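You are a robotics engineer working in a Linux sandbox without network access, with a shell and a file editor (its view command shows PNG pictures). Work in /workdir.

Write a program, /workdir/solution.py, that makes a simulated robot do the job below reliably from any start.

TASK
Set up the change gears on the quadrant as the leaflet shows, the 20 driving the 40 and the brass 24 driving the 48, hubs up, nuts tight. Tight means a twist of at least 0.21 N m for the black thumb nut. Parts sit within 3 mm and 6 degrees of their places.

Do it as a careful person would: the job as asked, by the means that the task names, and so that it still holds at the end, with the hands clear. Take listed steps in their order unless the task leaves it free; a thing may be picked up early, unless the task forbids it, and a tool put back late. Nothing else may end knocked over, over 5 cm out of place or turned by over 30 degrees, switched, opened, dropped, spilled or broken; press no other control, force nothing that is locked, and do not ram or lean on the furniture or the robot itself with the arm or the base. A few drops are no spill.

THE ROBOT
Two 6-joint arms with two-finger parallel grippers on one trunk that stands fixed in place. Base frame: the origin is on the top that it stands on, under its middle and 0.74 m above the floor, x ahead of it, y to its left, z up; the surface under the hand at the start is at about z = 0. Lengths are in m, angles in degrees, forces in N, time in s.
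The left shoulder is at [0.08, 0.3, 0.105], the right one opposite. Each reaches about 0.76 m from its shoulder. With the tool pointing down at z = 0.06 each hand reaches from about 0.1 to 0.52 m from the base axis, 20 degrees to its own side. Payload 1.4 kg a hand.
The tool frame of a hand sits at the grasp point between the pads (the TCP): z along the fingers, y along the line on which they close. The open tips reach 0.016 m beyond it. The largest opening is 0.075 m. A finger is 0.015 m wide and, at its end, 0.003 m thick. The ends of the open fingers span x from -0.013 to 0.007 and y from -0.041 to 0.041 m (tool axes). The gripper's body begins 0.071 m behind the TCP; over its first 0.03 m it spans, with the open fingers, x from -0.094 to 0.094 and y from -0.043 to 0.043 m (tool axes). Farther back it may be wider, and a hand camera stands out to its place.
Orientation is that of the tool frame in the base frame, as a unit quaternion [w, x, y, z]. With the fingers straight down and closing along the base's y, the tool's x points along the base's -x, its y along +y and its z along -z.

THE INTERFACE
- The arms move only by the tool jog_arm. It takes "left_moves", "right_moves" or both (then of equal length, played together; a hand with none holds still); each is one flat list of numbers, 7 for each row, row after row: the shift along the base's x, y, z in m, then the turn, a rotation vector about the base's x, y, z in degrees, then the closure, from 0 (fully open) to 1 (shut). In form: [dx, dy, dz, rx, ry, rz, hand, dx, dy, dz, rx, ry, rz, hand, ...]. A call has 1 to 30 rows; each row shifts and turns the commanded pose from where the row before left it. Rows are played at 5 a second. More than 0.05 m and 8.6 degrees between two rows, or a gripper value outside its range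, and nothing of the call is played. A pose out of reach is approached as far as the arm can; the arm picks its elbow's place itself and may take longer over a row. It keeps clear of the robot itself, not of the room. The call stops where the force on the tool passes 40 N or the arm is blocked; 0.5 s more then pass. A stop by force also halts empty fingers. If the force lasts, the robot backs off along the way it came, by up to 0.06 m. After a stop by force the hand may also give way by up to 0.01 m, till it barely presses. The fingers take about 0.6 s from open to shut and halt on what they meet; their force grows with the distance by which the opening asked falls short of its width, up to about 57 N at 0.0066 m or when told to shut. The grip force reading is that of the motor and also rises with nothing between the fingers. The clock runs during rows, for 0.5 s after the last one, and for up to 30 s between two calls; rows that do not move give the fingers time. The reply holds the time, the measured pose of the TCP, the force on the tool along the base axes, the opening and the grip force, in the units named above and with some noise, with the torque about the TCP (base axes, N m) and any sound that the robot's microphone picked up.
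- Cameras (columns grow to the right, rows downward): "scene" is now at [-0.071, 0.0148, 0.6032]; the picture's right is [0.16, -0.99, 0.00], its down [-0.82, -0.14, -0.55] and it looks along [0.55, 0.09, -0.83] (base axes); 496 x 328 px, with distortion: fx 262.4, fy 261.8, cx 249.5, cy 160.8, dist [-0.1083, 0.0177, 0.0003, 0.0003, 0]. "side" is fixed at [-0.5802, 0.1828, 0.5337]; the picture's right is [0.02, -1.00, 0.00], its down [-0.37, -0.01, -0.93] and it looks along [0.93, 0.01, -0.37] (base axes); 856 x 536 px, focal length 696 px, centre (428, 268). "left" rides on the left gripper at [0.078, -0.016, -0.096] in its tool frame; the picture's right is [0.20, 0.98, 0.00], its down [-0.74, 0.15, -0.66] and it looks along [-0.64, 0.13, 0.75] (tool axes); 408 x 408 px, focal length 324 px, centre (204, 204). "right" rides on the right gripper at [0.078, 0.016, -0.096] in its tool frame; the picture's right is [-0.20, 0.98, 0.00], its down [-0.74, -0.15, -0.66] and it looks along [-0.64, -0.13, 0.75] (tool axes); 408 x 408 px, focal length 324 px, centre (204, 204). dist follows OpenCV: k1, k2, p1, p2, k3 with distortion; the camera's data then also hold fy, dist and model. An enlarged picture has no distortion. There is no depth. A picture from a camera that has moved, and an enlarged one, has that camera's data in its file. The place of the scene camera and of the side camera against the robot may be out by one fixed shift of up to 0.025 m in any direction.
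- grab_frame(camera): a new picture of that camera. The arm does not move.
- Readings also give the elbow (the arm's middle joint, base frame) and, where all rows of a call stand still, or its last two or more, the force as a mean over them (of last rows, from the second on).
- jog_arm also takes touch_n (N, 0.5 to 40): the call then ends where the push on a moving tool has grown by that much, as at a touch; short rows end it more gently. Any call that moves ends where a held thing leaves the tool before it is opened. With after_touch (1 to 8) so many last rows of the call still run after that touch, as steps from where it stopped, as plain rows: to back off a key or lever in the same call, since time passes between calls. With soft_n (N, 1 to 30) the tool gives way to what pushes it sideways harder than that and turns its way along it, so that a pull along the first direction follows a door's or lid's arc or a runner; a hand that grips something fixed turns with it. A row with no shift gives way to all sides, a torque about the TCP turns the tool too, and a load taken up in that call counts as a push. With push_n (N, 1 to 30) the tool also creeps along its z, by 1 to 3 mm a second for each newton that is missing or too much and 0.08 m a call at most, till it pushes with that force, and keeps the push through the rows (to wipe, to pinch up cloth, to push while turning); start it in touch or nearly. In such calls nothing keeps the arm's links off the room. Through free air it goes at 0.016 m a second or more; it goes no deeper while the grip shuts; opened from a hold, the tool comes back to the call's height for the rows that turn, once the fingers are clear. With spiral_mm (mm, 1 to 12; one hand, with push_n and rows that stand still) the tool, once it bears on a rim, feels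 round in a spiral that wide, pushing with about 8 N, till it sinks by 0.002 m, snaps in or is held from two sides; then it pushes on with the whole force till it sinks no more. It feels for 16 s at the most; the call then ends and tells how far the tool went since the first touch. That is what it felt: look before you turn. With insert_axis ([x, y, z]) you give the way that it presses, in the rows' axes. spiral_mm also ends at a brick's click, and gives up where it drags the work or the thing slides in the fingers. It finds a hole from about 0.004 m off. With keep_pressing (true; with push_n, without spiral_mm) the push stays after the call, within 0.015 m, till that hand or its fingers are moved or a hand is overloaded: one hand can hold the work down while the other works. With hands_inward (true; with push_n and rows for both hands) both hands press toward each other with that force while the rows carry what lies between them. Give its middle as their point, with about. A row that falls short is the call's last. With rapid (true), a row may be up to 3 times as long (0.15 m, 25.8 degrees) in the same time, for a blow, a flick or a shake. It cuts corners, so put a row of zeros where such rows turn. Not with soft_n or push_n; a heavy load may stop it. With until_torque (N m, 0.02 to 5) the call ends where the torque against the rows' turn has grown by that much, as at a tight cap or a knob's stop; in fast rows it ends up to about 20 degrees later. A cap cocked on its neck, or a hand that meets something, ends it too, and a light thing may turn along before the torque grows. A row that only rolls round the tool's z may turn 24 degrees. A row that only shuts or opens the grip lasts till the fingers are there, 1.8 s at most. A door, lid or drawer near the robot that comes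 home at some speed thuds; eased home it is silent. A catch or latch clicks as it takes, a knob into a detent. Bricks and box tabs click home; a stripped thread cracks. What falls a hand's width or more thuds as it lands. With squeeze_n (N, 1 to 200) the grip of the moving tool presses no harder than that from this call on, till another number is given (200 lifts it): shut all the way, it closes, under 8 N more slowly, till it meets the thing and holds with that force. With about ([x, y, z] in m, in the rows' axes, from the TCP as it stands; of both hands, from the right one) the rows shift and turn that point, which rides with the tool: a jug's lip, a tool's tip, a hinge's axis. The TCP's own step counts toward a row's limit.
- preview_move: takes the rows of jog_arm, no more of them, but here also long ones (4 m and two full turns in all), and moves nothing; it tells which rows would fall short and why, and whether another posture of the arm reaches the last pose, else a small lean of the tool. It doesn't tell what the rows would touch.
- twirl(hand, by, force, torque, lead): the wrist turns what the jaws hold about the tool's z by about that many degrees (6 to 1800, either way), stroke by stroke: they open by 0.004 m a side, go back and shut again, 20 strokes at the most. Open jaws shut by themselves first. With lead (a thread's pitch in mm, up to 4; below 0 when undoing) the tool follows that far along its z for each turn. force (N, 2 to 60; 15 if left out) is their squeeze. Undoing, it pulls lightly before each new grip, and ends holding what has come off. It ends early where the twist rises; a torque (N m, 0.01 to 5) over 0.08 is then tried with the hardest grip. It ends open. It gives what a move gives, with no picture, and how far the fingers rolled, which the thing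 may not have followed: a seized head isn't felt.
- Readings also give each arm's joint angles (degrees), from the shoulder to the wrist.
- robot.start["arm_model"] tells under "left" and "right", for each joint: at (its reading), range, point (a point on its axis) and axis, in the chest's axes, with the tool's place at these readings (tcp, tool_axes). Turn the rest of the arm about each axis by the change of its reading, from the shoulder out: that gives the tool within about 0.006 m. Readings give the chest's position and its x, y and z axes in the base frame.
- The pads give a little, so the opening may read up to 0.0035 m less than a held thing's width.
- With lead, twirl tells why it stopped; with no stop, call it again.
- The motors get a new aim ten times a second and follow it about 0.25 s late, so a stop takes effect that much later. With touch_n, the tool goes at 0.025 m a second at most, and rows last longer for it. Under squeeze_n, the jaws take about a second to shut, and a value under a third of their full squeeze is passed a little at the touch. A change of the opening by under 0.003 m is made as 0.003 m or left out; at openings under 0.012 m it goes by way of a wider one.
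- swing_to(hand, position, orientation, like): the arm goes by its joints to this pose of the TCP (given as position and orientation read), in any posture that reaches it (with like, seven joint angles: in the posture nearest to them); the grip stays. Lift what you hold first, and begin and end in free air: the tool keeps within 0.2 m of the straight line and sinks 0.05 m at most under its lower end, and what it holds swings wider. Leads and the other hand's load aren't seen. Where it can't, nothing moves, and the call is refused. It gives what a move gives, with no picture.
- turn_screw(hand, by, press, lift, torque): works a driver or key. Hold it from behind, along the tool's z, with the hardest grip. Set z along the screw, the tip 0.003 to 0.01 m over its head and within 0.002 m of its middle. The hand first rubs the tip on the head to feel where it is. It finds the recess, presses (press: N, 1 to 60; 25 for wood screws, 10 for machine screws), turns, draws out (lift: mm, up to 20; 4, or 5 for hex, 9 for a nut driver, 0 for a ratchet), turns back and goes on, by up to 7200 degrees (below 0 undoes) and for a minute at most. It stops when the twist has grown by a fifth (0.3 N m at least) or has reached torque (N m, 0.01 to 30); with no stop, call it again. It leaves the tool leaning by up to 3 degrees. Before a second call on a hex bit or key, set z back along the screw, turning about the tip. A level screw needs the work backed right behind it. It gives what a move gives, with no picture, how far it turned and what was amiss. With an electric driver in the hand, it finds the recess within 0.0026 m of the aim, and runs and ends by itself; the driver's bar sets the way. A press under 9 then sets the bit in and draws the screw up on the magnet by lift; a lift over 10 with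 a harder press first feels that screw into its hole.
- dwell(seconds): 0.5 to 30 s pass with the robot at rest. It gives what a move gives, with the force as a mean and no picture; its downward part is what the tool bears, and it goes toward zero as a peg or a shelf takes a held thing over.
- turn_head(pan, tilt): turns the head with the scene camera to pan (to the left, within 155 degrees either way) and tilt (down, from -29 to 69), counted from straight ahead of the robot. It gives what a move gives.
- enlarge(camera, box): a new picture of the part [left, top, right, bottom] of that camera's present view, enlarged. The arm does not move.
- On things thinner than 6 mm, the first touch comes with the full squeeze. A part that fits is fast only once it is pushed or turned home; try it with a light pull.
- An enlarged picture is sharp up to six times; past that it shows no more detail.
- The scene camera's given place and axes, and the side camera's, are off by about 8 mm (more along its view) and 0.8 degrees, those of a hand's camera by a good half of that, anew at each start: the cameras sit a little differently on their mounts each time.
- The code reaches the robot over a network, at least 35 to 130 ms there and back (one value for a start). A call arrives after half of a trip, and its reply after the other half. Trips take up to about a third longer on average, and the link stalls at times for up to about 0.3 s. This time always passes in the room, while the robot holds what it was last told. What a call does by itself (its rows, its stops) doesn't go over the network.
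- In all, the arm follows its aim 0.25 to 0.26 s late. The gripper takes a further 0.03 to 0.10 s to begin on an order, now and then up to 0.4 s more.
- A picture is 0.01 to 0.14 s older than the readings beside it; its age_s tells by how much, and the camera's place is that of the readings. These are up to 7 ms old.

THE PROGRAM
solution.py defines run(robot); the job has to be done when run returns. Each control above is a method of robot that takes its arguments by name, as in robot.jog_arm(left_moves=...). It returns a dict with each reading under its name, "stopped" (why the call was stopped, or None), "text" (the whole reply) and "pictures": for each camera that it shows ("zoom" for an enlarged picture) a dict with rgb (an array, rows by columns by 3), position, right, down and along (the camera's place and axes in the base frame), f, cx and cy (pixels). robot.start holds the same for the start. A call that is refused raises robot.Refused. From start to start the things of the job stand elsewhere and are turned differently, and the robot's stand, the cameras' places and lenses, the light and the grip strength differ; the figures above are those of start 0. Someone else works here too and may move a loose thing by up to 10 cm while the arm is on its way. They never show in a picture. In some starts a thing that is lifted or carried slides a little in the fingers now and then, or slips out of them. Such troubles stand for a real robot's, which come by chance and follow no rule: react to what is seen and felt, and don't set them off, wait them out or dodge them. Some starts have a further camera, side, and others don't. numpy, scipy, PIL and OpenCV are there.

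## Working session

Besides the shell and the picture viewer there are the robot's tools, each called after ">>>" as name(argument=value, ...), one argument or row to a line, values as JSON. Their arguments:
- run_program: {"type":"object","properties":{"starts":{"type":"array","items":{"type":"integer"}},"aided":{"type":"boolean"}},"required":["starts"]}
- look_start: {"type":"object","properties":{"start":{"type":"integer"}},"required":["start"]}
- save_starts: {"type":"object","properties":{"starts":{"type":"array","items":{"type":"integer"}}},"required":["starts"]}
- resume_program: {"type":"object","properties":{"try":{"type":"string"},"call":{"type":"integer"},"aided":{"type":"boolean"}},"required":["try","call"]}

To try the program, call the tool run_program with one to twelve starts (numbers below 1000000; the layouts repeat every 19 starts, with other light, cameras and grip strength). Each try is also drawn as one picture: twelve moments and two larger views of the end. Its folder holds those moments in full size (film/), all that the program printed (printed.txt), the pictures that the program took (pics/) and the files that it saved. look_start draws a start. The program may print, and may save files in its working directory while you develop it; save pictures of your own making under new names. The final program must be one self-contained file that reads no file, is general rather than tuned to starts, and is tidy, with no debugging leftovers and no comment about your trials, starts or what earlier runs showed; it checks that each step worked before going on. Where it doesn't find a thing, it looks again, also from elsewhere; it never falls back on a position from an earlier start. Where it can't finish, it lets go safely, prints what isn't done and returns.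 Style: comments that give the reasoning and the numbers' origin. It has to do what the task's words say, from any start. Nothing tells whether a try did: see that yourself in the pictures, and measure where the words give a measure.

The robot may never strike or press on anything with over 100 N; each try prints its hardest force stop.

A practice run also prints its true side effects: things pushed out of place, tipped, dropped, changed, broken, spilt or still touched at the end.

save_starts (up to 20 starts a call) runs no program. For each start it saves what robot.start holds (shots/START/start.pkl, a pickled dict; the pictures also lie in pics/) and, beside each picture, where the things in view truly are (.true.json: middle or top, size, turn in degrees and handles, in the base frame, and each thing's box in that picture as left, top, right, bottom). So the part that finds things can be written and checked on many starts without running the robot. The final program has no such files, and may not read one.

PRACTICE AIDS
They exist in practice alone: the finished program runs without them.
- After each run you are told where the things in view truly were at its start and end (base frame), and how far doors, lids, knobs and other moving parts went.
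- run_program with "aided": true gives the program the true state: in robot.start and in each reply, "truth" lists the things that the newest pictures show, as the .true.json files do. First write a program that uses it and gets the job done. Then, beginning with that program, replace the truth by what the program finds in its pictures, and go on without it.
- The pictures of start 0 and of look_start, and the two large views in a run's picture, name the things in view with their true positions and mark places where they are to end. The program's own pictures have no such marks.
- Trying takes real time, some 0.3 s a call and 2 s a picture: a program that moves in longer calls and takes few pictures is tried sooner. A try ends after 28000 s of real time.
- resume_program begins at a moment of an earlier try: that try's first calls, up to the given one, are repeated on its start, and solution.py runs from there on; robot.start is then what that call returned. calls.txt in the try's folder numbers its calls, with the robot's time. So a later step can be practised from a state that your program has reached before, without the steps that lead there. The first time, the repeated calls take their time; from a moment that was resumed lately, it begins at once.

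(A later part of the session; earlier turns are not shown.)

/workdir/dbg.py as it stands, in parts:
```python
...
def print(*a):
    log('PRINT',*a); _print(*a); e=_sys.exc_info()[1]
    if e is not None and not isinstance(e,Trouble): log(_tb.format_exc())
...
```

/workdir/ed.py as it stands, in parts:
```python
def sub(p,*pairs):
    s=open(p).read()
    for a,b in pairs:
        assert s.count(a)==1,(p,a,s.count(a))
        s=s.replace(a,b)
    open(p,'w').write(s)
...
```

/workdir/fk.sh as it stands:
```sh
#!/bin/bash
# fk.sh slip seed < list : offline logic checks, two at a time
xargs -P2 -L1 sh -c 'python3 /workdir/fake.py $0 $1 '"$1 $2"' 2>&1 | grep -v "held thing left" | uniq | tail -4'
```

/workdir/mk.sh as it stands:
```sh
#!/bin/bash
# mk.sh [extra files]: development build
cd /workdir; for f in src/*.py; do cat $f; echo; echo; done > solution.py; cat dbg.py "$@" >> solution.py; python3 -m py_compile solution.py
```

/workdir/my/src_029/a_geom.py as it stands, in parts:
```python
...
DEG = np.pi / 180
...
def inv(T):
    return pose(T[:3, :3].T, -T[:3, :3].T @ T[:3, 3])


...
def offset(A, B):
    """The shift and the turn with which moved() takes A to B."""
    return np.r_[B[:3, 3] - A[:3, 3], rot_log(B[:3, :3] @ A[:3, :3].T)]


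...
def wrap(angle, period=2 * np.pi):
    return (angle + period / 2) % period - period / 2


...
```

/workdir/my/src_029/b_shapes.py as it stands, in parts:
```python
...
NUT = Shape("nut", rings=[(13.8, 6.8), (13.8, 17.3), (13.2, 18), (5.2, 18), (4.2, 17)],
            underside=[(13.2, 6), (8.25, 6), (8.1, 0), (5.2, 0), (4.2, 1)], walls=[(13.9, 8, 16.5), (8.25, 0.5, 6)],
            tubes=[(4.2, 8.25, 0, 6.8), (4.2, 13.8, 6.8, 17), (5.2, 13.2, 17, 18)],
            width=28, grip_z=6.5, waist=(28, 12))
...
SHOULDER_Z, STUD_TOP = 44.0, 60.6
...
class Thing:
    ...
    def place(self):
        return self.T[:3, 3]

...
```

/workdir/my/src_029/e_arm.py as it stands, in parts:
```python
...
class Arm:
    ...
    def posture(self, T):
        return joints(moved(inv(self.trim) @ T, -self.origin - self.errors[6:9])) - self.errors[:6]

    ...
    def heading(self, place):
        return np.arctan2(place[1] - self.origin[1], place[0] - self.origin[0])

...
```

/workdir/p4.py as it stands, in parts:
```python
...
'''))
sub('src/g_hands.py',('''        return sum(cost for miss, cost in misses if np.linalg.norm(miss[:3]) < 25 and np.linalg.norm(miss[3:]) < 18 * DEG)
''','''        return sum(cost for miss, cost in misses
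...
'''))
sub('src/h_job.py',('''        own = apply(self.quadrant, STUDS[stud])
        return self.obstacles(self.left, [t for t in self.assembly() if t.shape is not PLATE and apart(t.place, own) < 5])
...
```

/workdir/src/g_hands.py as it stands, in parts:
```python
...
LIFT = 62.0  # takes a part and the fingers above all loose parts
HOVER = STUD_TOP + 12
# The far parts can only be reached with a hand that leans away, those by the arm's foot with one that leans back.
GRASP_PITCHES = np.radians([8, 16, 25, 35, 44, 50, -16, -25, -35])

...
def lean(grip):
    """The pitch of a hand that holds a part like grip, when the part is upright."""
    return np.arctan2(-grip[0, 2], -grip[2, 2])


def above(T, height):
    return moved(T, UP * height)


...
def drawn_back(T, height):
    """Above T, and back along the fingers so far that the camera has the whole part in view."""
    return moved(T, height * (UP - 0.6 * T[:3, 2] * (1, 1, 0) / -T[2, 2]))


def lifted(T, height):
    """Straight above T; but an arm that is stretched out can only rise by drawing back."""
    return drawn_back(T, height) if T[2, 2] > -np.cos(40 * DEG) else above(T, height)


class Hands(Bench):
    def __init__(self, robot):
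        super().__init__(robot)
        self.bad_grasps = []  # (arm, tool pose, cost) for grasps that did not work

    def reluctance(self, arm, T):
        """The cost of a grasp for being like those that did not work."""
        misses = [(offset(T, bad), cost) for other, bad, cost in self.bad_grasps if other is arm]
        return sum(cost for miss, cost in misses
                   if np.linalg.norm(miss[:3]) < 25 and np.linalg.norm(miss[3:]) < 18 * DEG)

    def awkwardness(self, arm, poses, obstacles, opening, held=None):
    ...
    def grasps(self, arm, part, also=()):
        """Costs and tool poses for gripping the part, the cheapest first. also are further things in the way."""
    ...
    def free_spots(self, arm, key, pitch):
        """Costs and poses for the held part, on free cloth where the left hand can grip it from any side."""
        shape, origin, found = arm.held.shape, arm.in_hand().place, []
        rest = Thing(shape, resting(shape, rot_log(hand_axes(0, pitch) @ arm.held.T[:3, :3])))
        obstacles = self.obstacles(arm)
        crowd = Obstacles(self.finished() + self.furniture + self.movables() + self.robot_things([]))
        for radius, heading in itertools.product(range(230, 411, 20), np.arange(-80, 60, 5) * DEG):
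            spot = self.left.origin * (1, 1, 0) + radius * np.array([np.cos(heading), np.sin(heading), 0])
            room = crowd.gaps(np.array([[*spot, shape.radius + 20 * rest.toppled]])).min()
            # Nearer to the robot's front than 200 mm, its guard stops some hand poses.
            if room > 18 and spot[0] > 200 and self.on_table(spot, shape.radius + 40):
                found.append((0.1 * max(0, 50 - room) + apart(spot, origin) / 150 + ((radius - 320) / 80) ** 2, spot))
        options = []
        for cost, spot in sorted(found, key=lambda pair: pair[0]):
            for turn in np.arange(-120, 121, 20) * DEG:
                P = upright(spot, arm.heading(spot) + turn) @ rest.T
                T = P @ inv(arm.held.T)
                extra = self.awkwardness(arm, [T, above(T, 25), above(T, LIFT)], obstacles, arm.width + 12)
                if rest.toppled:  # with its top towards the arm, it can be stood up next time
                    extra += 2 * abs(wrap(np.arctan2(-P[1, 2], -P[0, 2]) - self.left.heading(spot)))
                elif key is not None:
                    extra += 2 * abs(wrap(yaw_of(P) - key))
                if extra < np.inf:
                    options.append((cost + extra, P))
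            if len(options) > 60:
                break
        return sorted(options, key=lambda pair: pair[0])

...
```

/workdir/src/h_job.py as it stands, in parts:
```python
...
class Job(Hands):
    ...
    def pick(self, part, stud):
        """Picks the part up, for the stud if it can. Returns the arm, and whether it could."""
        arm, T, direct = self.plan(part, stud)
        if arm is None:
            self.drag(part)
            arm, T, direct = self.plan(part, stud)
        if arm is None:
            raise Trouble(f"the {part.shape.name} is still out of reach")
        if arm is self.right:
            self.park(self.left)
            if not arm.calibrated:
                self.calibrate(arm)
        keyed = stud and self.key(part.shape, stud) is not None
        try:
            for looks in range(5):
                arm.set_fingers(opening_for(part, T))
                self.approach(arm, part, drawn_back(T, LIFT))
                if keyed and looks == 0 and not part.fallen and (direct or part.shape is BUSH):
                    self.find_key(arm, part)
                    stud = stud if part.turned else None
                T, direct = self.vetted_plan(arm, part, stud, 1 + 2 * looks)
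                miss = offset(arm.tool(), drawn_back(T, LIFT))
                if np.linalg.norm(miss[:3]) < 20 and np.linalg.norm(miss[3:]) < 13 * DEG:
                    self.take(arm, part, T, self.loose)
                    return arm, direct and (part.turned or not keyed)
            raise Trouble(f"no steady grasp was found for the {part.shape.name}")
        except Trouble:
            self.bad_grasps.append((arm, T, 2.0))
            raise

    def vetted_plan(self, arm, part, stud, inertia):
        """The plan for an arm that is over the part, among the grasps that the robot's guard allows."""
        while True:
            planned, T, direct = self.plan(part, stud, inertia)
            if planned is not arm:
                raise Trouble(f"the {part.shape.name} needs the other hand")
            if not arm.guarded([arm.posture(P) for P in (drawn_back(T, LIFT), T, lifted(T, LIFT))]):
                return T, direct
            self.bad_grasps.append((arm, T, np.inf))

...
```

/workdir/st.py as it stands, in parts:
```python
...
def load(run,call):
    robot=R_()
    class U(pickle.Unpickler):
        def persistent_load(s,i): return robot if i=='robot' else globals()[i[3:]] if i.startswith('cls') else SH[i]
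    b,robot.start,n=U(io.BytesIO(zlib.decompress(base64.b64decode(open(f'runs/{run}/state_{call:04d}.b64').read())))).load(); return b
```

```bash
cd /workdir; for s in 258 260; do n=$(grep -n "gear is not where it was" runs/030_start$s/log.txt | tail -1 | cut -d: -f1); tail -n +$n runs/030_start$s/log.txt | grep -m1 "plan -> ('20" | cut -c1-120; done
python3 - <<'EOF'
from ed import *
sub('src/g_hands.py',
('''    """Straight above T; but an arm that is stretched out can only rise by drawing back."""
    return drawn_back(T, height) if T[2, 2] > -np.cos(40 * DEG) else above(T, height)
''','''    """Straight above T; but a hand that is stretched out, or reaches in under the shoulder, has to draw back."""
    stretched, tucked_in = T[2, 2] > -np.cos(40 * DEG), T[2, 0] > np.sin(12 * DEG) and T[0, 3] < ROBOT_FRONT
    return drawn_back(T, height) if stretched or tucked_in else above(T, height)
'''),
('''HOVER = STUD_TOP + 12
''','''HOVER = STUD_TOP + 12
ROBOT_FRONT = 200.0  # at a smaller x, the robot's guard against meeting itself stops some hand poses
'''),
('''            # Nearer to the robot's front than 200 mm, its guard stops some hand poses.
            if room > 18 and spot[0] > 200 and''','''            if room > 18 and spot[0] > ROBOT_FRONT and'''),
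('''        self.bad_grasps = []  # (arm, tool pose, cost) for grasps that did not work
''','''        self.bad_grasps = []  # (arm, tool pose, cost, the angle up to which others count as like it)
'''),
('''        misses = [(offset(T, bad), cost) for other, bad, cost in self.bad_grasps if other is arm]
        return sum(cost for miss, cost in misses
                   if np.linalg.norm(miss[:3]) < 25 and np.linalg.norm(miss[3:]) < 18 * DEG)
''','''        misses = [(offset(T, bad), cost, angle) for other, bad, cost, angle in self.bad_grasps if other is arm]
        return sum(cost for miss, cost, angle in misses
                   if np.linalg.norm(miss[:3]) < 25 and np.linalg.norm(miss[3:]) < angle)
'''))
sub('src/h_job.py',
('self.bad_grasps.append((arm, T, 2.0))','self.bad_grasps.append((arm, T, 2.0, 18 * DEG))'),
('self.bad_grasps.append((arm, T, np.inf))','self.bad_grasps.append((arm, T, np.inf, 7 * DEG))  # the next grasp, 10 degrees on, may be allowed'))
EOF
awk 'length>120{print FILENAME": "FNR}' src/*.py; ./mk.sh; cat lib.py | head -20
cat > t42.py <<'EOF'
from st import *
import time
b=load('030_start265',816); b.bad_grasps=[]; arm=b.left
p=[t for t in b.loose if t.shape is NUT and t.place[0]<150][0]
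t0=time.time(); G=b.grasps(arm,p); print(len(G),time.time()-t0)
for c,T in G: print(round(c,1),np.round(arm.posture(T)/DEG),round(lean(inv(T)@p.T)/DEG),round(wrap(np.arctan2(-T[0,1],T[1,1])-arm.heading(p.place))/DEG))
EOF
python3 t42.py
```

```text
[414] plan -> ('20-tooth gear', [431.6, 433.1, 0.0], 0, False, 'left', 'direct', True, 'q', [21.0, 29.0, 90.0, 54.0, -1.
[261] plan -> ('20-tooth gear', [608.3, 162.0, 0.0], 0, False, 'left', 'direct', False, 'q', [-16.0, 44.0, 69.0, 28.0, 1
import glob,pickle,time,json,os
exec(''.join(open(f).read() for f in sorted(glob.glob('/workdir/src/[a-z]_*.py'))))
from mont import mont

K={'keyed bush':BUSH,'red gear spacer':SPACER,'gear washer':WASHER,'black thumb nut':NUT,'forty tooth gear':GEAR_40,'forty-eight tooth gear':GEAR_48,'twenty-four tooth gear':GEAR_24,'twenty tooth gear':GEAR_20,'thirty-two tooth gear':GEAR_32}
def campose(p): return pose(Rotation.from_matrix(np.array([p['right'],p['down'],p['along']]).T).as_matrix(),1000*np.array(p['position']))
def bright(rgb): return (255*(rgb[:,:,::-1]/255.)**.6).astype(np.uint8)
def draw(v,things,im=None,col=(255,255,0)):
    im=bright(v.rgb) if im is None else im
    u,n=v.project(visible_edges(things,v.eye))
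    for p in u[v.shows(u)]: cv2.circle(im,tuple((p*16).astype(int)),10,col,-1,cv2.LINE_AA,4)
    return im
SH={s.name:s for s in list(globals().values()) if isinstance(s,Shape)}
def views(run):
    for n,call,rgb,f,c,VT,cov,things,T,sigma,res in pickle.load(open(f'runs/{run}/views.pkl','rb')):
        if n==0: continue
        v=View(dict(rgb=rgb,f=f,cx=c[0]+.5,cy=c[1]+.5),VT); v.covered=cov
        yield n,v,[Thing(SH[a],b,c) for a,b,c in things],T,sigma,res
def o6(A,B): return (offset(A,B)*[1,1,1,57.3,57.3,57.3]).round(1).tolist()
17 0.42939090728759766
4.8 [-22.  -3. 142.  64.  11. -20.] -25 60
5.8 [-25. -14. 146.  62.   8. -24.] -16 60
5.9 [-20. -16. 147.  62.  10. -29.] -16 70
6.2 [-16.  -5. 144.  63.  12. -24.] -25 70
6.2 [-28.  -1. 141.  64.   9. -16.] -25 50
7.0 [-13.   7. 140.  65.  15. -20.] -35 70
7.2 [-10.  -8. 146.  63.  14. -28.] -25 80
7.7 [ -7.   4. 143.  65.  16. -23.] -35 80
7.9 [-30. -12. 145.  62.   7. -19.] -16 50
8.0 [-33.  -0. 140.  64.   7. -12.] -25 40
8.3 [-15. -18. 149.  62.  11. -34.] -16 80
8.7 [ -0.   2. 145.  64.  18. -26.] -35 90
10.3 [-20.   8. 138.  66.  13. -16.] -35 60
10.9 [-69.  11. 135.  68.  -5.   9.] -35 -20
11.1 [-63.  12. 134.  68.  -3.   6.] -35 -10
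11.2 [-56.  12. 134.  68.  -1.   3.] -35 0
11.2 [-50.  13. 133.  68.   2.  -0.] -35 10
```

```bash
cd /workdir; cp -r src my/src_032; ./mk.sh; (sed -n '2p;15p' my/firsts.txt | ./fk.sh 0.015 3 2>&1 | tail -8 | cut -c1-200)
```

```text
022_start154 done 15 t 2362 calls 1063 relays 8 right 1 drags 1 limits 0 drops 3 troubles 3
020_start136 done 15 t 2501 calls 1125 relays 8 right 2 drags 0 limits 0 drops 4 troubles 4
```

>>> run_program(
  starts=[284,303,322,266,267,268,269,270,271,272,275,281],
)

```text
start 284: the program ran to its end; ended at 2435 s after 1236 calls; force stops 0; side effects: none; picture: runs/032_start284/film.png
truly, at the start (base frame, m): keyed bush middle [0.407, 0.308, 0.022], turned -105.0 degrees; gear washer middle [0.183, 0.078, 0.023], turned -126.0 degrees; keyed bush middle [0.454, 0.256, 0.022], turned -64.0 degrees; gear washer middle [0.155, 0.039, 0.023], turned -126.0 degrees; keyed bush middle [0.485, 0.601, 0.022], turned -48.0 degrees; gear washer middle [0.127, 0.0, 0.023], turned -126.0 degrees; twenty tooth gear middle [0.422, 0.498, 0.01], turned -44.0 degrees; forty tooth gear middle [0.534, 0.42, 0.01], turned 66.0 degrees; twenty-four tooth gear middle [0.27, 0.345, 0.01], turned 144.0 degrees; forty-eight tooth gear middle [0.339, 0.019, 0.01], turned 52.0 degrees; red gear spacer middle [0.134, 0.141, 0.01], turned -37.0 degrees; red gear spacer middle [0.25, -0.077, 0.01], turned -24.0 degrees; black thumb nut middle [0.467, 0.199, 0.009], turned -30.0 degrees; black thumb nut middle [0.118, 0.225, 0.009], turned 167.0 degrees; black thumb nut middle [0.253, -0.291, 0.009], turned -174.0 degrees; thirty-two tooth gear middle [0.651, 0.311, 0.01], turned -132.0 degrees
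truly, at the end (base frame, m): keyed bush middle [0.385, 0.228, 0.056], turned -178.0 degrees; gear washer middle [0.385, 0.229, 0.081], turned -51.0 degrees; keyed bush middle [0.332, 0.198, 0.056], turned -141.0 degrees; gear washer middle [0.333, 0.198, 0.081], turned -6.0 degrees; keyed bush middle [0.293, 0.137, 0.056], turned 173.0 degrees; gear washer middle [0.293, 0.138, 0.081], turned -82.0 degrees; twenty tooth gear middle [0.385, 0.228, 0.048], turned -178.0 degrees; forty tooth gear middle [0.333, 0.198, 0.048], turned -141.0 degrees; twenty-four tooth gear middle [0.332, 0.198, 0.068], turned -141.0 degrees; forty-eight tooth gear middle [0.293, 0.137, 0.068], turned 175.0 degrees; red gear spacer middle [0.293, 0.137, 0.048], turned 174.0 degrees; red gear spacer middle [0.385, 0.228, 0.068], turned -180.0 degrees; black thumb nut middle [0.385, 0.228, 0.093], turned 33.0 degrees; black thumb nut middle [0.332, 0.198, 0.093], turned -86.0 degrees; black thumb nut middle [0.293, 0.137, 0.093], turned -20.0 degrees; gear leaflet middle [0.515, -0.062, 0.133], turned -137.0 degrees
Trouble: the 40-tooth gear sits too badly in the hand
The change gears are set up and the nuts are tight.

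start 303: the program ran to its end; ended at 3535 s after 1447 calls; force stops 0; side effects: none; picture: runs/032_start303/film.png
truly, at the start (base frame, m): keyed bush middle [0.407, 0.308, 0.022], turned -105.0 degrees; gear washer middle [0.183, 0.078, 0.023], turned -126.0 degrees; keyed bush middle [0.454, 0.256, 0.022], turned -64.0 degrees; gear washer middle [0.155, 0.039, 0.023], turned -126.0 degrees; keyed bush middle [0.485, 0.601, 0.022], turned -48.0 degrees; gear washer middle [0.127, 0.0, 0.023], turned -126.0 degrees; twenty tooth gear middle [0.422, 0.498, 0.01], turned -44.0 degrees; forty tooth gear middle [0.534, 0.42, 0.01], turned 66.0 degrees; twenty-four tooth gear middle [0.27, 0.345, 0.01], turned 144.0 degrees; forty-eight tooth gear middle [0.339, 0.019, 0.01], turned 52.0 degrees; red gear spacer middle [0.134, 0.141, 0.01], turned -37.0 degrees; red gear spacer middle [0.25, -0.077, 0.01], turned -24.0 degrees; black thumb nut middle [0.467, 0.199, 0.009], turned -30.0 degrees; black thumb nut middle [0.118, 0.225, 0.009], turned 167.0 degrees; black thumb nut middle [0.253, -0.291, 0.009], turned -174.0 degrees; thirty-two tooth gear middle [0.651, 0.311, 0.01], turned -132.0 degrees
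truly, at the end (base frame, m): keyed bush middle [0.385, 0.228, 0.056], turned 170.0 degrees; gear washer middle [0.183, 0.078, 0.023], turned -126.0 degrees; keyed bush middle [0.333, 0.198, 0.056], turned 171.0 degrees; gear washer middle [0.155, 0.039, 0.023], turned -126.0 degrees; keyed bush middle [0.293, 0.137, 0.056], turned 151.0 degrees; gear washer middle [0.127, 0.0, 0.023], turned -126.0 degrees; twenty tooth gear middle [0.385, 0.228, 0.048], turned 166.0 degrees; forty tooth gear middle [0.262, 0.264, 0.01], turned -67.0 degrees; twenty-four tooth gear middle [0.27, 0.345, 0.01], turned 144.0 degrees; forty-eight tooth gear middle [0.339, 0.019, 0.01], turned 52.0 degrees; red gear spacer middle [0.293, 0.138, 0.048], turned 152.0 degrees; red gear spacer middle [0.25, -0.077, 0.01], turned -24.0 degrees; black thumb nut middle [0.467, 0.199, 0.009], turned -30.0 degrees; black thumb nut middle [0.118, 0.225, 0.009], turned 167.0 degrees; black thumb nut middle [0.253, -0.291, 0.009], turned -174.0 degrees; gear leaflet middle [0.515, -0.062, 0.133], turned -137.0 degrees
Trouble: the 40-tooth gear is not seen in the hand
Trouble: the left arm stopped in row 17 (left hand): the held thing left the tool; the commanded pose is now the measured one
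Trouble: the 40-tooth gear needs the other hand
Trouble: the left arm fell short of its way
Trouble: neither hand can get at the 40-tooth gear
Trouble: the 40-tooth gear needs the other hand
Trouble: neither hand can get at the 40-tooth gear
Trouble: the 40-tooth gear needs the other hand
Trouble: neither hand can get at the 40-tooth gear
Trouble: no 40-tooth gear was found
Trouble: no 40-tooth gear was found
Trouble: no 40-tooth gear was found
Stopped: all attempts at one step failed
Not done: 40-tooth gear on stud B, spacer on stud A, 24-tooth gear on stud B, 48-tooth gear on stud C, washer on stud A, washer on stud B, washer on stud C, nut on stud A, nut on stud B, nut on stud C

start 322: the program ran to its end; ended at 2277 s after 1176 calls; force stops 0; side effects: none; picture: runs/032_start322/film.png
truly, at the start (base frame, m): keyed bush middle [0.407, 0.308, 0.022], turned -105.0 degrees; gear washer middle [0.183, 0.078, 0.023], turned -126.0 degrees; keyed bush middle [0.454, 0.256, 0.022], turned -64.0 degrees; gear washer middle [0.155, 0.039, 0.023], turned -126.0 degrees; keyed bush middle [0.485, 0.601, 0.022], turned -48.0 degrees; gear washer middle [0.127, 0.0, 0.023], turned -126.0 degrees; twenty tooth gear middle [0.422, 0.498, 0.01], turned -44.0 degrees; forty tooth gear middle [0.534, 0.42, 0.01], turned 66.0 degrees; twenty-four tooth gear middle [0.27, 0.345, 0.01], turned 144.0 degrees; forty-eight tooth gear middle [0.339, 0.019, 0.01], turned 52.0 degrees; red gear spacer middle [0.134, 0.141, 0.01], turned -37.0 degrees; red gear spacer middle [0.25, -0.077, 0.01], turned -24.0 degrees; black thumb nut middle [0.467, 0.199, 0.009], turned -30.0 degrees; black thumb nut middle [0.118, 0.225, 0.009], turned 167.0 degrees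; black thumb nut middle [0.253, -0.291, 0.009], turned -174.0 degrees; thirty-two tooth gear middle [0.651, 0.311, 0.01], turned -132.0 degrees
truly, at the end (base frame, m): keyed bush middle [0.385, 0.228, 0.056], turned 179.0 degrees; gear washer middle [0.385, 0.229, 0.081], turned -51.0 degrees; keyed bush middle [0.332, 0.198, 0.056], turned 169.0 degrees; gear washer middle [0.332, 0.198, 0.081], turned -22.0 degrees; keyed bush middle [0.293, 0.137, 0.056], turned 171.0 degrees; gear washer middle [0.292, 0.137, 0.081], turned -82.0 degrees; twenty tooth gear middle [0.385, 0.228, 0.048], turned 178.0 degrees; forty tooth gear middle [0.332, 0.199, 0.048], turned 167.0 degrees; twenty-four tooth gear middle [0.332, 0.199, 0.068], turned 167.0 degrees; forty-eight tooth gear middle [0.292, 0.137, 0.068], turned 171.0 degrees; red gear spacer middle [0.292, 0.137, 0.048], turned 169.0 degrees; red gear spacer middle [0.385, 0.229, 0.068], turned 179.0 degrees; black thumb nut middle [0.385, 0.228, 0.093], turned 33.0 degrees; black thumb nut middle [0.332, 0.198, 0.093], turned 157.0 degrees; black thumb nut middle [0.293, 0.137, 0.093], turned -15.0 degrees; gear leaflet middle [0.515, -0.062, 0.133], turned -137.0 degrees
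The change gears are set up and the nuts are tight.

start 266: the program ran to its end; ended at 2337 s after 1226 calls; force stops 0; side effects: none; picture: runs/032_start266/film.png
truly, at the start (base frame, m): keyed bush middle [0.324, 0.422, 0.022], turned -97.0 degrees; gear washer middle [0.242, -0.023, 0.023], turned -142.0 degrees; keyed bush middle [0.4, 0.309, 0.022], turned 38.0 degrees; gear washer middle [0.204, -0.053, 0.023], turned -142.0 degrees; keyed bush middle [0.333, 0.273, 0.022], turned 61.0 degrees; gear washer middle [0.167, -0.083, 0.023], turned -142.0 degrees; twenty tooth gear middle [0.574, 0.445, 0.01], turned 73.0 degrees; forty tooth gear middle [0.496, 0.365, 0.01], turned 119.0 degrees; twenty-four tooth gear middle [0.517, 0.132, 0.01], turned 42.0 degrees; forty-eight tooth gear middle [0.325, -0.085, 0.01], turned -126.0 degrees; red gear spacer middle [0.179, -0.182, 0.01], turned -141.0 degrees; red gear spacer middle [0.449, 0.045, 0.01], turned -76.0 degrees; black thumb nut middle [0.287, 0.034, 0.009], turned 21.0 degrees; black thumb nut middle [0.395, -0.002, 0.009], turned -144.0 degrees; black thumb nut middle [0.252, -0.162, 0.009], turned 41.0 degrees; peg strip middle [0.204, -0.053, 0.012], turned -142.0 degrees
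truly, at the end (base frame, m): keyed bush middle [0.328, 0.102, 0.056], turned 155.0 degrees; gear washer middle [0.42, 0.193, 0.081], turned -51.0 degrees; keyed bush middle [0.368, 0.162, 0.056], turned 138.0 degrees; gear washer middle [0.368, 0.162, 0.081], turned -6.0 degrees; keyed bush middle [0.42, 0.193, 0.056], turned 142.0 degrees; gear washer middle [0.328, 0.102, 0.081], turned -97.0 degrees; twenty tooth gear middle [0.421, 0.193, 0.048], turned 143.0 degrees; forty tooth gear middle [0.368, 0.162, 0.048], turned 139.0 degrees; twenty-four tooth gear middle [0.368, 0.163, 0.068], turned 140.0 degrees; forty-eight tooth gear middle [0.328, 0.101, 0.068], turned 155.0 degrees; red gear spacer middle [0.421, 0.193, 0.068], turned 143.0 degrees; red gear spacer middle [0.328, 0.101, 0.048], turned 153.0 degrees; black thumb nut middle [0.42, 0.193, 0.093], turned 126.0 degrees; black thumb nut middle [0.368, 0.163, 0.093], turned -56.0 degrees; black thumb nut middle [0.328, 0.102, 0.093], turned 131.0 degrees; peg strip middle [0.204, -0.053, 0.012], turned -142.0 degrees
Trouble: the 40-tooth gear is not where it was
The change gears are set up and the nuts are tight.

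start 267: the program ran to its end; ended at 2393 s after 1212 calls; force stops 0; side effects: none; picture: runs/032_start267/film.png
truly, at the start (base frame, m): keyed bush middle [0.464, 0.361, 0.022], turned 36.0 degrees; gear washer middle [0.176, -0.021, 0.023], turned -155.0 degrees; keyed bush middle [0.592, 0.196, 0.022], turned -151.0 degrees; gear washer middle [0.132, -0.041, 0.023], turned -155.0 degrees; keyed bush middle [0.344, 0.297, 0.022], turned 163.0 degrees; gear washer middle [0.089, -0.062, 0.023], turned -155.0 degrees; twenty tooth gear middle [0.467, 0.547, 0.01], turned -133.0 degrees; forty tooth gear middle [0.497, 0.239, 0.01], turned -114.0 degrees; twenty-four tooth gear middle [0.432, 0.049, 0.01], turned 173.0 degrees; forty-eight tooth gear middle [0.281, -0.114, 0.01], turned -136.0 degrees; red gear spacer middle [0.365, -0.012, 0.01], turned 121.0 degrees; red gear spacer middle [0.074, 0.07, 0.01], turned -148.0 degrees; black thumb nut middle [0.021, -0.146, 0.009], turned 103.0 degrees; black thumb nut middle [0.16, -0.223, 0.009], turned -152.0 degrees; black thumb nut middle [0.417, 0.18, 0.009], turned -168.0 degrees; thirty-two tooth gear middle [0.651, 0.24, 0.01], turned -132.0 degrees
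truly, at the end (base frame, m): keyed bush middle [0.333, 0.127, 0.056], turned -134.0 degrees; gear washer middle [0.385, 0.158, 0.081], turned -65.0 degrees; keyed bush middle [0.293, 0.066, 0.056], turned 153.0 degrees; gear washer middle [0.333, 0.127, 0.081], turned -124.0 degrees; keyed bush middle [0.385, 0.158, 0.056], turned 156.0 degrees; gear washer middle [0.293, 0.066, 0.081], turned -109.0 degrees; twenty tooth gear middle [0.385, 0.158, 0.048], turned 154.0 degrees; forty tooth gear middle [0.333, 0.127, 0.048], turned -134.0 degrees; twenty-four tooth gear middle [0.332, 0.127, 0.068], turned -130.0 degrees; forty-eight tooth gear middle [0.293, 0.066, 0.068], turned 154.0 degrees; red gear spacer middle [0.293, 0.066, 0.048], turned 151.0 degrees; red gear spacer middle [0.385, 0.158, 0.068], turned 155.0 degrees; black thumb nut middle [0.293, 0.066, 0.093], turned -105.0 degrees; black thumb nut middle [0.332, 0.127, 0.093], turned 1.0 degrees; black thumb nut middle [0.385, 0.158, 0.093], turned -103.0 degrees; gear leaflet middle [0.541, -0.097, 0.133], turned -133.0 degrees
Trouble: the fingers did not get hold of the 20-tooth gear
The change gears are set up and the nuts are tight.

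start 268: the program ran to its end; ended at 2882 s after 1536 calls; force stops 0; side effects: none; picture: runs/032_start268/film.png
truly, at the start (base frame, m): keyed bush middle [0.518, 0.07, 0.022], turned 59.0 degrees; gear washer middle [0.226, 0.031, 0.023], turned -146.0 degrees; keyed bush middle [0.279, 0.346, 0.022], turned -106.0 degrees; gear washer middle [0.186, 0.004, 0.023], turned -146.0 degrees; keyed bush middle [0.638, 0.286, 0.022], turned 131.0 degrees; gear washer middle [0.147, -0.023, 0.023], turned -146.0 degrees; twenty tooth gear middle [0.423, 0.552, 0.01], turned -47.0 degrees; forty tooth gear middle [0.722, 0.495, 0.01], turned 146.0 degrees; twenty-four tooth gear middle [0.545, 0.218, 0.01], turned -79.0 degrees; forty-eight tooth gear middle [0.359, -0.038, 0.01], turned -126.0 degrees; red gear spacer middle [0.317, -0.278, 0.01], turned -42.0 degrees; red gear spacer middle [0.127, -0.123, 0.01], turned 39.0 degrees; black thumb nut middle [0.302, 0.234, 0.009], turned 106.0 degrees; black thumb nut middle [0.222, 0.203, 0.009], turned -29.0 degrees; black thumb nut middle [0.221, -0.109, 0.009], turned -59.0 degrees; thirty-two tooth gear middle [0.721, 0.311, 0.01], turned -132.0 degrees
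truly, at the end (base frame, m): keyed bush middle [0.456, 0.228, 0.056], turned 164.0 degrees; gear washer middle [0.456, 0.229, 0.081], turned -145.0 degrees; keyed bush middle [0.403, 0.198, 0.056], turned -179.0 degrees; gear washer middle [0.403, 0.198, 0.081], turned -12.0 degrees; keyed bush middle [0.364, 0.137, 0.056], turned 154.0 degrees; gear washer middle [0.364, 0.138, 0.081], turned -97.0 degrees; twenty tooth gear middle [0.456, 0.228, 0.048], turned 165.0 degrees; forty tooth gear middle [0.403, 0.199, 0.048], turned -178.0 degrees; twenty-four tooth gear middle [0.403, 0.198, 0.068], turned -179.0 degrees; forty-eight tooth gear middle [0.364, 0.138, 0.068], turned 156.0 degrees; red gear spacer middle [0.456, 0.229, 0.068], turned 165.0 degrees; red gear spacer middle [0.363, 0.138, 0.048], turned 156.0 degrees; black thumb nut middle [0.455, 0.228, 0.093], turned -132.0 degrees; black thumb nut middle [0.403, 0.198, 0.093], turned 45.0 degrees; black thumb nut middle [0.364, 0.137, 0.093], turned 37.0 degrees; peg strip middle [0.186, 0.004, 0.012], turned -146.0 degrees
Trouble: the left arm stopped in row 8 (left hand): the held thing left the tool; the commanded pose is now the measured one
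Trouble: the fingers did not get hold of the nut
Trouble: the nut is not where it was
The change gears are set up and the nuts are tight.

start 269: the program ran to its end; ended at 2517 s after 1280 calls; force stops 0; side effects: none; picture: runs/032_start269/film.png
truly, at the start (base frame, m): keyed bush middle [0.473, 0.496, 0.022], turned 160.0 degrees; gear washer middle [0.317, 0.069, 0.023], turned -138.0 degrees; keyed bush middle [0.459, 0.358, 0.022], turned 55.0 degrees; gear washer middle [0.281, 0.037, 0.023], turned -138.0 degrees; keyed bush middle [0.617, 0.23, 0.022], turned -178.0 degrees; gear washer middle [0.246, 0.005, 0.023], turned -138.0 degrees; twenty tooth gear middle [0.28, 0.388, 0.01], turned 43.0 degrees; forty tooth gear middle [0.667, 0.462, 0.01], turned -76.0 degrees; twenty-four tooth gear middle [0.534, 0.16, 0.01], turned 7.0 degrees; forty-eight tooth gear middle [0.345, -0.055, 0.01], turned -129.0 degrees; red gear spacer middle [0.278, 0.168, 0.01], turned -67.0 degrees; red gear spacer middle [0.253, -0.248, 0.01], turned -137.0 degrees; black thumb nut middle [0.332, 0.271, 0.009], turned -129.0 degrees; black thumb nut middle [0.082, -0.042, 0.009], turned 137.0 degrees; black thumb nut middle [0.151, 0.17, 0.009], turned 10.0 degrees; peg strip middle [0.281, 0.037, 0.012], turned -138.0 degrees
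truly, at the end (base frame, m): keyed bush middle [0.364, 0.137, 0.056], turned 142.0 degrees; gear washer middle [0.456, 0.229, 0.081], turned -34.0 degrees; keyed bush middle [0.456, 0.228, 0.056], turned 158.0 degrees; gear washer middle [0.403, 0.199, 0.081], turned -94.0 degrees; keyed bush middle [0.403, 0.198, 0.056], turned 168.0 degrees; gear washer middle [0.363, 0.137, 0.081], turned -108.0 degrees; twenty tooth gear middle [0.456, 0.229, 0.048], turned 159.0 degrees; forty tooth gear middle [0.403, 0.198, 0.048], turned 168.0 degrees; twenty-four tooth gear middle [0.403, 0.198, 0.068], turned 168.0 degrees; forty-eight tooth gear middle [0.364, 0.137, 0.068], turned 140.0 degrees; red gear spacer middle [0.455, 0.229, 0.068], turned 160.0 degrees; black thumb nut middle [0.455, 0.228, 0.093], turned -104.0 degrees; black thumb nut middle [0.364, 0.137, 0.093], turned -82.0 degrees; black thumb nut middle [0.403, 0.198, 0.093], turned 94.0 degrees; peg strip middle [0.281, 0.037, 0.012], turned -138.0 degrees; gear leaflet middle [0.621, -0.027, 0.133], turned -135.0 degrees
Trouble: the nut is not seen in the hand
The change gears are set up and the nuts are tight.

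start 270: the program ran to its end; ended at 2424 s after 1235 calls; force stops 0; side effects: none; picture: runs/032_start270/film.png
truly, at the start (base frame, m): keyed bush middle [0.468, 0.292, 0.022], turned -71.0 degrees; gear washer middle [0.19, 0.038, 0.023], turned -146.0 degrees; keyed bush middle [0.577, 0.525, 0.022], turned -73.0 degrees; gear washer middle [0.151, 0.011, 0.023], turned -146.0 degrees; keyed bush middle [0.444, 0.513, 0.022], turned -32.0 degrees; gear washer middle [0.111, -0.016, 0.023], turned -146.0 degrees; twenty tooth gear middle [0.519, 0.335, 0.01], turned -23.0 degrees; forty tooth gear middle [0.692, 0.46, 0.01], turned -30.0 degrees; twenty-four tooth gear middle [0.58, 0.41, 0.01], turned -153.0 degrees; forty-eight tooth gear middle [0.319, -0.069, 0.01], turned 130.0 degrees; red gear spacer middle [0.242, 0.12, 0.01], turned -105.0 degrees; red gear spacer middle [0.316, -0.27, 0.01], turned -8.0 degrees; black thumb nut middle [0.258, 0.192, 0.009], turned -83.0 degrees; black thumb nut middle [0.5, 0.092, 0.009], turned -110.0 degrees; black thumb nut middle [0.236, -0.12, 0.009], turned -90.0 degrees; peg strip middle [0.151, 0.011, 0.012], turned -146.0 degrees
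truly, at the end (base frame, m): keyed bush middle [0.456, 0.228, 0.056], turned -175.0 degrees; gear washer middle [0.456, 0.229, 0.081], turned -56.0 degrees; keyed bush middle [0.364, 0.137, 0.056], turned 152.0 degrees; gear washer middle [0.403, 0.198, 0.081], turned -11.0 degrees; keyed bush middle [0.403, 0.198, 0.056], turned -179.0 degrees; gear washer middle [0.364, 0.138, 0.081], turned -98.0 degrees; twenty tooth gear middle [0.456, 0.228, 0.048], turned -173.0 degrees; forty tooth gear middle [0.404, 0.198, 0.048], turned -180.0 degrees; twenty-four tooth gear middle [0.403, 0.198, 0.068], turned 177.0 degrees; forty-eight tooth gear middle [0.364, 0.138, 0.068], turned 150.0 degrees; red gear spacer middle [0.363, 0.137, 0.048], turned 153.0 degrees; red gear spacer middle [0.455, 0.228, 0.068], turned -174.0 degrees; black thumb nut middle [0.455, 0.228, 0.093], turned -56.0 degrees; black thumb nut middle [0.403, 0.198, 0.093], turned -58.0 degrees; black thumb nut middle [0.364, 0.137, 0.093], turned 4.0 degrees; peg strip middle [0.149, 0.012, 0.012], turned -145.0 degrees
The change gears are set up and the nuts are tight.

start 271: the program ran to its end; ended at 2227 s after 1195 calls; force stops 0; side effects: none; picture: runs/032_start271/film.png
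truly, at the start (base frame, m): keyed bush middle [0.574, 0.496, 0.022], turned -69.0 degrees; gear washer middle [0.204, 0.03, 0.023], turned -118.0 degrees; keyed bush middle [0.429, 0.379, 0.022], turned -16.0 degrees; gear washer middle [0.182, -0.012, 0.023], turned -118.0 degrees; keyed bush middle [0.532, 0.167, 0.022], turned 120.0 degrees; gear washer middle [0.16, -0.055, 0.023], turned -118.0 degrees; twenty tooth gear middle [0.215, 0.13, 0.01], turned 52.0 degrees; forty tooth gear middle [0.585, 0.333, 0.01], turned 49.0 degrees; twenty-four tooth gear middle [0.489, 0.06, 0.01], turned -74.0 degrees; forty-eight tooth gear middle [0.378, -0.028, 0.01], turned 148.0 degrees; red gear spacer middle [0.221, -0.168, 0.01], turned 136.0 degrees; red gear spacer middle [0.298, -0.139, 0.01], turned -92.0 degrees; black thumb nut middle [0.553, 0.24, 0.009], turned 39.0 degrees; black thumb nut middle [0.324, 0.093, 0.009], turned 29.0 degrees; black thumb nut middle [0.225, 0.299, 0.009], turned -164.0 degrees; peg strip middle [0.182, -0.012, 0.012], turned -118.0 degrees
truly, at the end (base frame, m): keyed bush middle [0.363, 0.137, 0.056], turned 90.0 degrees; gear washer middle [0.456, 0.229, 0.081], turned -58.0 degrees; keyed bush middle [0.403, 0.198, 0.056], turned 175.0 degrees; gear washer middle [0.403, 0.198, 0.081], turned -12.0 degrees; keyed bush middle [0.456, 0.229, 0.056], turned 168.0 degrees; gear washer middle [0.363, 0.138, 0.081], turned -73.0 degrees; twenty tooth gear middle [0.456, 0.229, 0.048], turned 166.0 degrees; forty tooth gear middle [0.402, 0.198, 0.048], turned 173.0 degrees; twenty-four tooth gear middle [0.403, 0.198, 0.068], turned 175.0 degrees; forty-eight tooth gear middle [0.363, 0.137, 0.068], turned 92.0 degrees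; red gear spacer middle [0.455, 0.228, 0.068], turned 168.0 degrees; red gear spacer middle [0.363, 0.138, 0.048], turned 89.0 degrees; black thumb nut middle [0.403, 0.198, 0.093], turned 119.0 degrees; black thumb nut middle [0.455, 0.228, 0.093], turned -163.0 degrees; black thumb nut middle [0.364, 0.137, 0.093], turned -153.0 degrees; peg strip middle [0.182, -0.012, 0.012], turned -117.0 degrees
Trouble: the bush is not where it was
The change gears are set up and the nuts are tight.

start 272: the program ran to its end; ended at 2303 s after 1189 calls; force stops 0; side effects: none; picture: runs/032_start272/film.png
truly, at the start (base frame, m): keyed bush middle [0.33, 0.271, 0.022], turned -42.0 degrees; gear washer middle [0.25, 0.004, 0.023], turned -132.0 degrees; keyed bush middle [0.511, 0.29, 0.022], turned 158.0 degrees; gear washer middle [0.218, -0.031, 0.023], turned -132.0 degrees; keyed bush middle [0.607, 0.235, 0.022], turned 24.0 degrees; gear washer middle [0.186, -0.067, 0.023], turned -132.0 degrees; twenty tooth gear middle [0.441, 0.599, 0.01], turned -154.0 degrees; forty tooth gear middle [0.234, 0.246, 0.01], turned -65.0 degrees; twenty-four tooth gear middle [0.526, 0.094, 0.01], turned -32.0 degrees; forty-eight tooth gear middle [0.379, -0.019, 0.01], turned 115.0 degrees; red gear spacer middle [0.343, -0.199, 0.01], turned -23.0 degrees; red gear spacer middle [0.257, -0.097, 0.01], turned 84.0 degrees; black thumb nut middle [0.16, 0.029, 0.009], turned -13.0 degrees; black thumb nut middle [0.195, 0.111, 0.009], turned -5.0 degrees; black thumb nut middle [0.289, 0.159, 0.009], turned -113.0 degrees; peg strip middle [0.218, -0.031, 0.012], turned -132.0 degrees
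truly, at the end (base frame, m): keyed bush middle [0.456, 0.228, 0.056], turned -171.0 degrees; gear washer middle [0.455, 0.229, 0.081], turned -57.0 degrees; keyed bush middle [0.403, 0.198, 0.056], turned 156.0 degrees; gear washer middle [0.403, 0.198, 0.081], turned -12.0 degrees; keyed bush middle [0.364, 0.137, 0.056], turned 167.0 degrees; gear washer middle [0.363, 0.138, 0.081], turned -88.0 degrees; twenty tooth gear middle [0.456, 0.229, 0.048], turned -172.0 degrees; forty tooth gear middle [0.403, 0.198, 0.048], turned 154.0 degrees; twenty-four tooth gear middle [0.403, 0.198, 0.068], turned 155.0 degrees; forty-eight tooth gear middle [0.364, 0.138, 0.068], turned 169.0 degrees; red gear spacer middle [0.456, 0.228, 0.068], turned -170.0 degrees; red gear spacer middle [0.364, 0.137, 0.048], turned 167.0 degrees; black thumb nut middle [0.364, 0.137, 0.093], turned 98.0 degrees; black thumb nut middle [0.403, 0.198, 0.093], turned 105.0 degrees; black thumb nut middle [0.455, 0.228, 0.093], turned -32.0 degrees; peg strip middle [0.218, -0.031, 0.012], turned -132.0 degrees
The change gears are set up and the nuts are tight.

start 275: the program ran to its end; ended at 2107 s after 1118 calls; force stops 0; side effects: none; picture: runs/032_start275/film.png
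truly, at the start (base frame, m): keyed bush middle [0.402, 0.192, 0.022], turned 120.0 degrees; gear washer middle [0.13, 0.142, 0.023], turned -150.0 degrees; keyed bush middle [0.569, 0.51, 0.022], turned 8.0 degrees; gear washer middle [0.089, 0.117, 0.023], turned -150.0 degrees; keyed bush middle [0.416, 0.368, 0.022], turned 108.0 degrees; gear washer middle [0.048, 0.093, 0.023], turned -150.0 degrees; twenty tooth gear middle [0.235, 0.198, 0.01], turned -152.0 degrees; forty tooth gear middle [0.5, 0.316, 0.01], turned 95.0 degrees; twenty-four tooth gear middle [0.362, 0.452, 0.01], turned -75.0 degrees; forty-eight tooth gear middle [0.276, 0.02, 0.01], turned -128.0 degrees; red gear spacer middle [0.102, -0.131, 0.01], turned -73.0 degrees; red gear spacer middle [0.128, -0.07, 0.01], turned -119.0 degrees; black thumb nut middle [0.337, 0.363, 0.01], turned 100.0 degrees; black thumb nut middle [0.204, 0.283, 0.009], turned 168.0 degrees; black thumb nut middle [0.185, 0.06, 0.009], turned 160.0 degrees; gear leaflet middle [0.581, 0.07, 0.133], turned -135.0 degrees
truly, at the end (base frame, m): keyed bush middle [0.385, 0.299, 0.056], turned 175.0 degrees; gear washer middle [0.385, 0.299, 0.081], turned -44.0 degrees; keyed bush middle [0.293, 0.208, 0.056], turned 142.0 degrees; gear washer middle [0.333, 0.268, 0.081], turned 0.0 degrees; keyed bush middle [0.332, 0.268, 0.056], turned 158.0 degrees; gear washer middle [0.293, 0.208, 0.081], turned -135.0 degrees; twenty tooth gear middle [0.385, 0.299, 0.048], turned 176.0 degrees; forty tooth gear middle [0.332, 0.269, 0.048], turned 159.0 degrees; twenty-four tooth gear middle [0.332, 0.268, 0.068], turned 159.0 degrees; forty-eight tooth gear middle [0.293, 0.208, 0.068], turned 144.0 degrees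; red gear spacer middle [0.385, 0.299, 0.068], turned 176.0 degrees; red gear spacer middle [0.293, 0.207, 0.048], turned 141.0 degrees; black thumb nut middle [0.385, 0.299, 0.093], turned 79.0 degrees; black thumb nut middle [0.332, 0.269, 0.093], turned -161.0 degrees; black thumb nut middle [0.293, 0.208, 0.093], turned -91.0 degrees; gear leaflet middle [0.581, 0.07, 0.133], turned -135.0 degrees
The change gears are set up and the nuts are tight.

start 281: the program ran to its end; ended at 2443 s after 1293 calls; force stops 0; side effects: none; picture: runs/032_start281/film.png
truly, at the start (base frame, m): keyed bush middle [0.477, 0.47, 0.022], turned 77.0 degrees; gear washer middle [0.164, 0.105, 0.023], turned -121.0 degrees; keyed bush middle [0.441, 0.304, 0.022], turned 108.0 degrees; gear washer middle [0.139, 0.064, 0.023], turned -121.0 degrees; keyed bush middle [0.326, 0.547, 0.022], turned 141.0 degrees; gear washer middle [0.114, 0.023, 0.023], turned -121.0 degrees; twenty tooth gear middle [0.663, 0.497, 0.01], turned 36.0 degrees; forty tooth gear middle [0.539, 0.61, 0.01], turned 156.0 degrees; twenty-four tooth gear middle [0.321, 0.381, 0.01], turned -61.0 degrees; forty-eight tooth gear middle [0.296, -0.025, 0.01], turned -43.0 degrees; red gear spacer middle [0.227, -0.138, 0.01], turned 162.0 degrees; red gear spacer middle [0.144, -0.116, 0.01], turned -75.0 degrees; black thumb nut middle [0.44, 0.112, 0.009], turned 131.0 degrees; black thumb nut middle [0.289, 0.125, 0.009], turned -120.0 degrees; black thumb nut middle [0.282, 0.303, 0.009], turned 168.0 degrees; thirty-two tooth gear middle [0.686, 0.346, 0.01], turned -132.0 degrees
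truly, at the end (base frame, m): keyed bush middle [0.368, 0.234, 0.056], turned 90.0 degrees; gear washer middle [0.421, 0.264, 0.081], turned -47.0 degrees; keyed bush middle [0.42, 0.264, 0.056], turned 102.0 degrees; gear washer middle [0.368, 0.233, 0.081], turned -17.0 degrees; keyed bush middle [0.328, 0.172, 0.056], turned 140.0 degrees; gear washer middle [0.329, 0.173, 0.081], turned -78.0 degrees; twenty tooth gear middle [0.421, 0.263, 0.048], turned 105.0 degrees; forty tooth gear middle [0.368, 0.234, 0.048], turned 87.0 degrees; twenty-four tooth gear middle [0.368, 0.234, 0.068], turned 89.0 degrees; forty-eight tooth gear middle [0.328, 0.172, 0.068], turned 142.0 degrees; red gear spacer middle [0.328, 0.172, 0.048], turned 141.0 degrees; red gear spacer middle [0.42, 0.263, 0.068], turned 103.0 degrees; black thumb nut middle [0.368, 0.233, 0.093], turned -141.0 degrees; black thumb nut middle [0.328, 0.173, 0.093], turned 33.0 degrees; black thumb nut middle [0.42, 0.264, 0.093], turned -132.0 degrees; gear leaflet middle [0.575, -0.009, 0.133], turned -134.0 degrees
Trouble: the fingers did not get hold of the 40-tooth gear
Trouble: can't multiply sequence by non-int of type 'numpy.bool'
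The change gears are set up and the nuts are tight.
```

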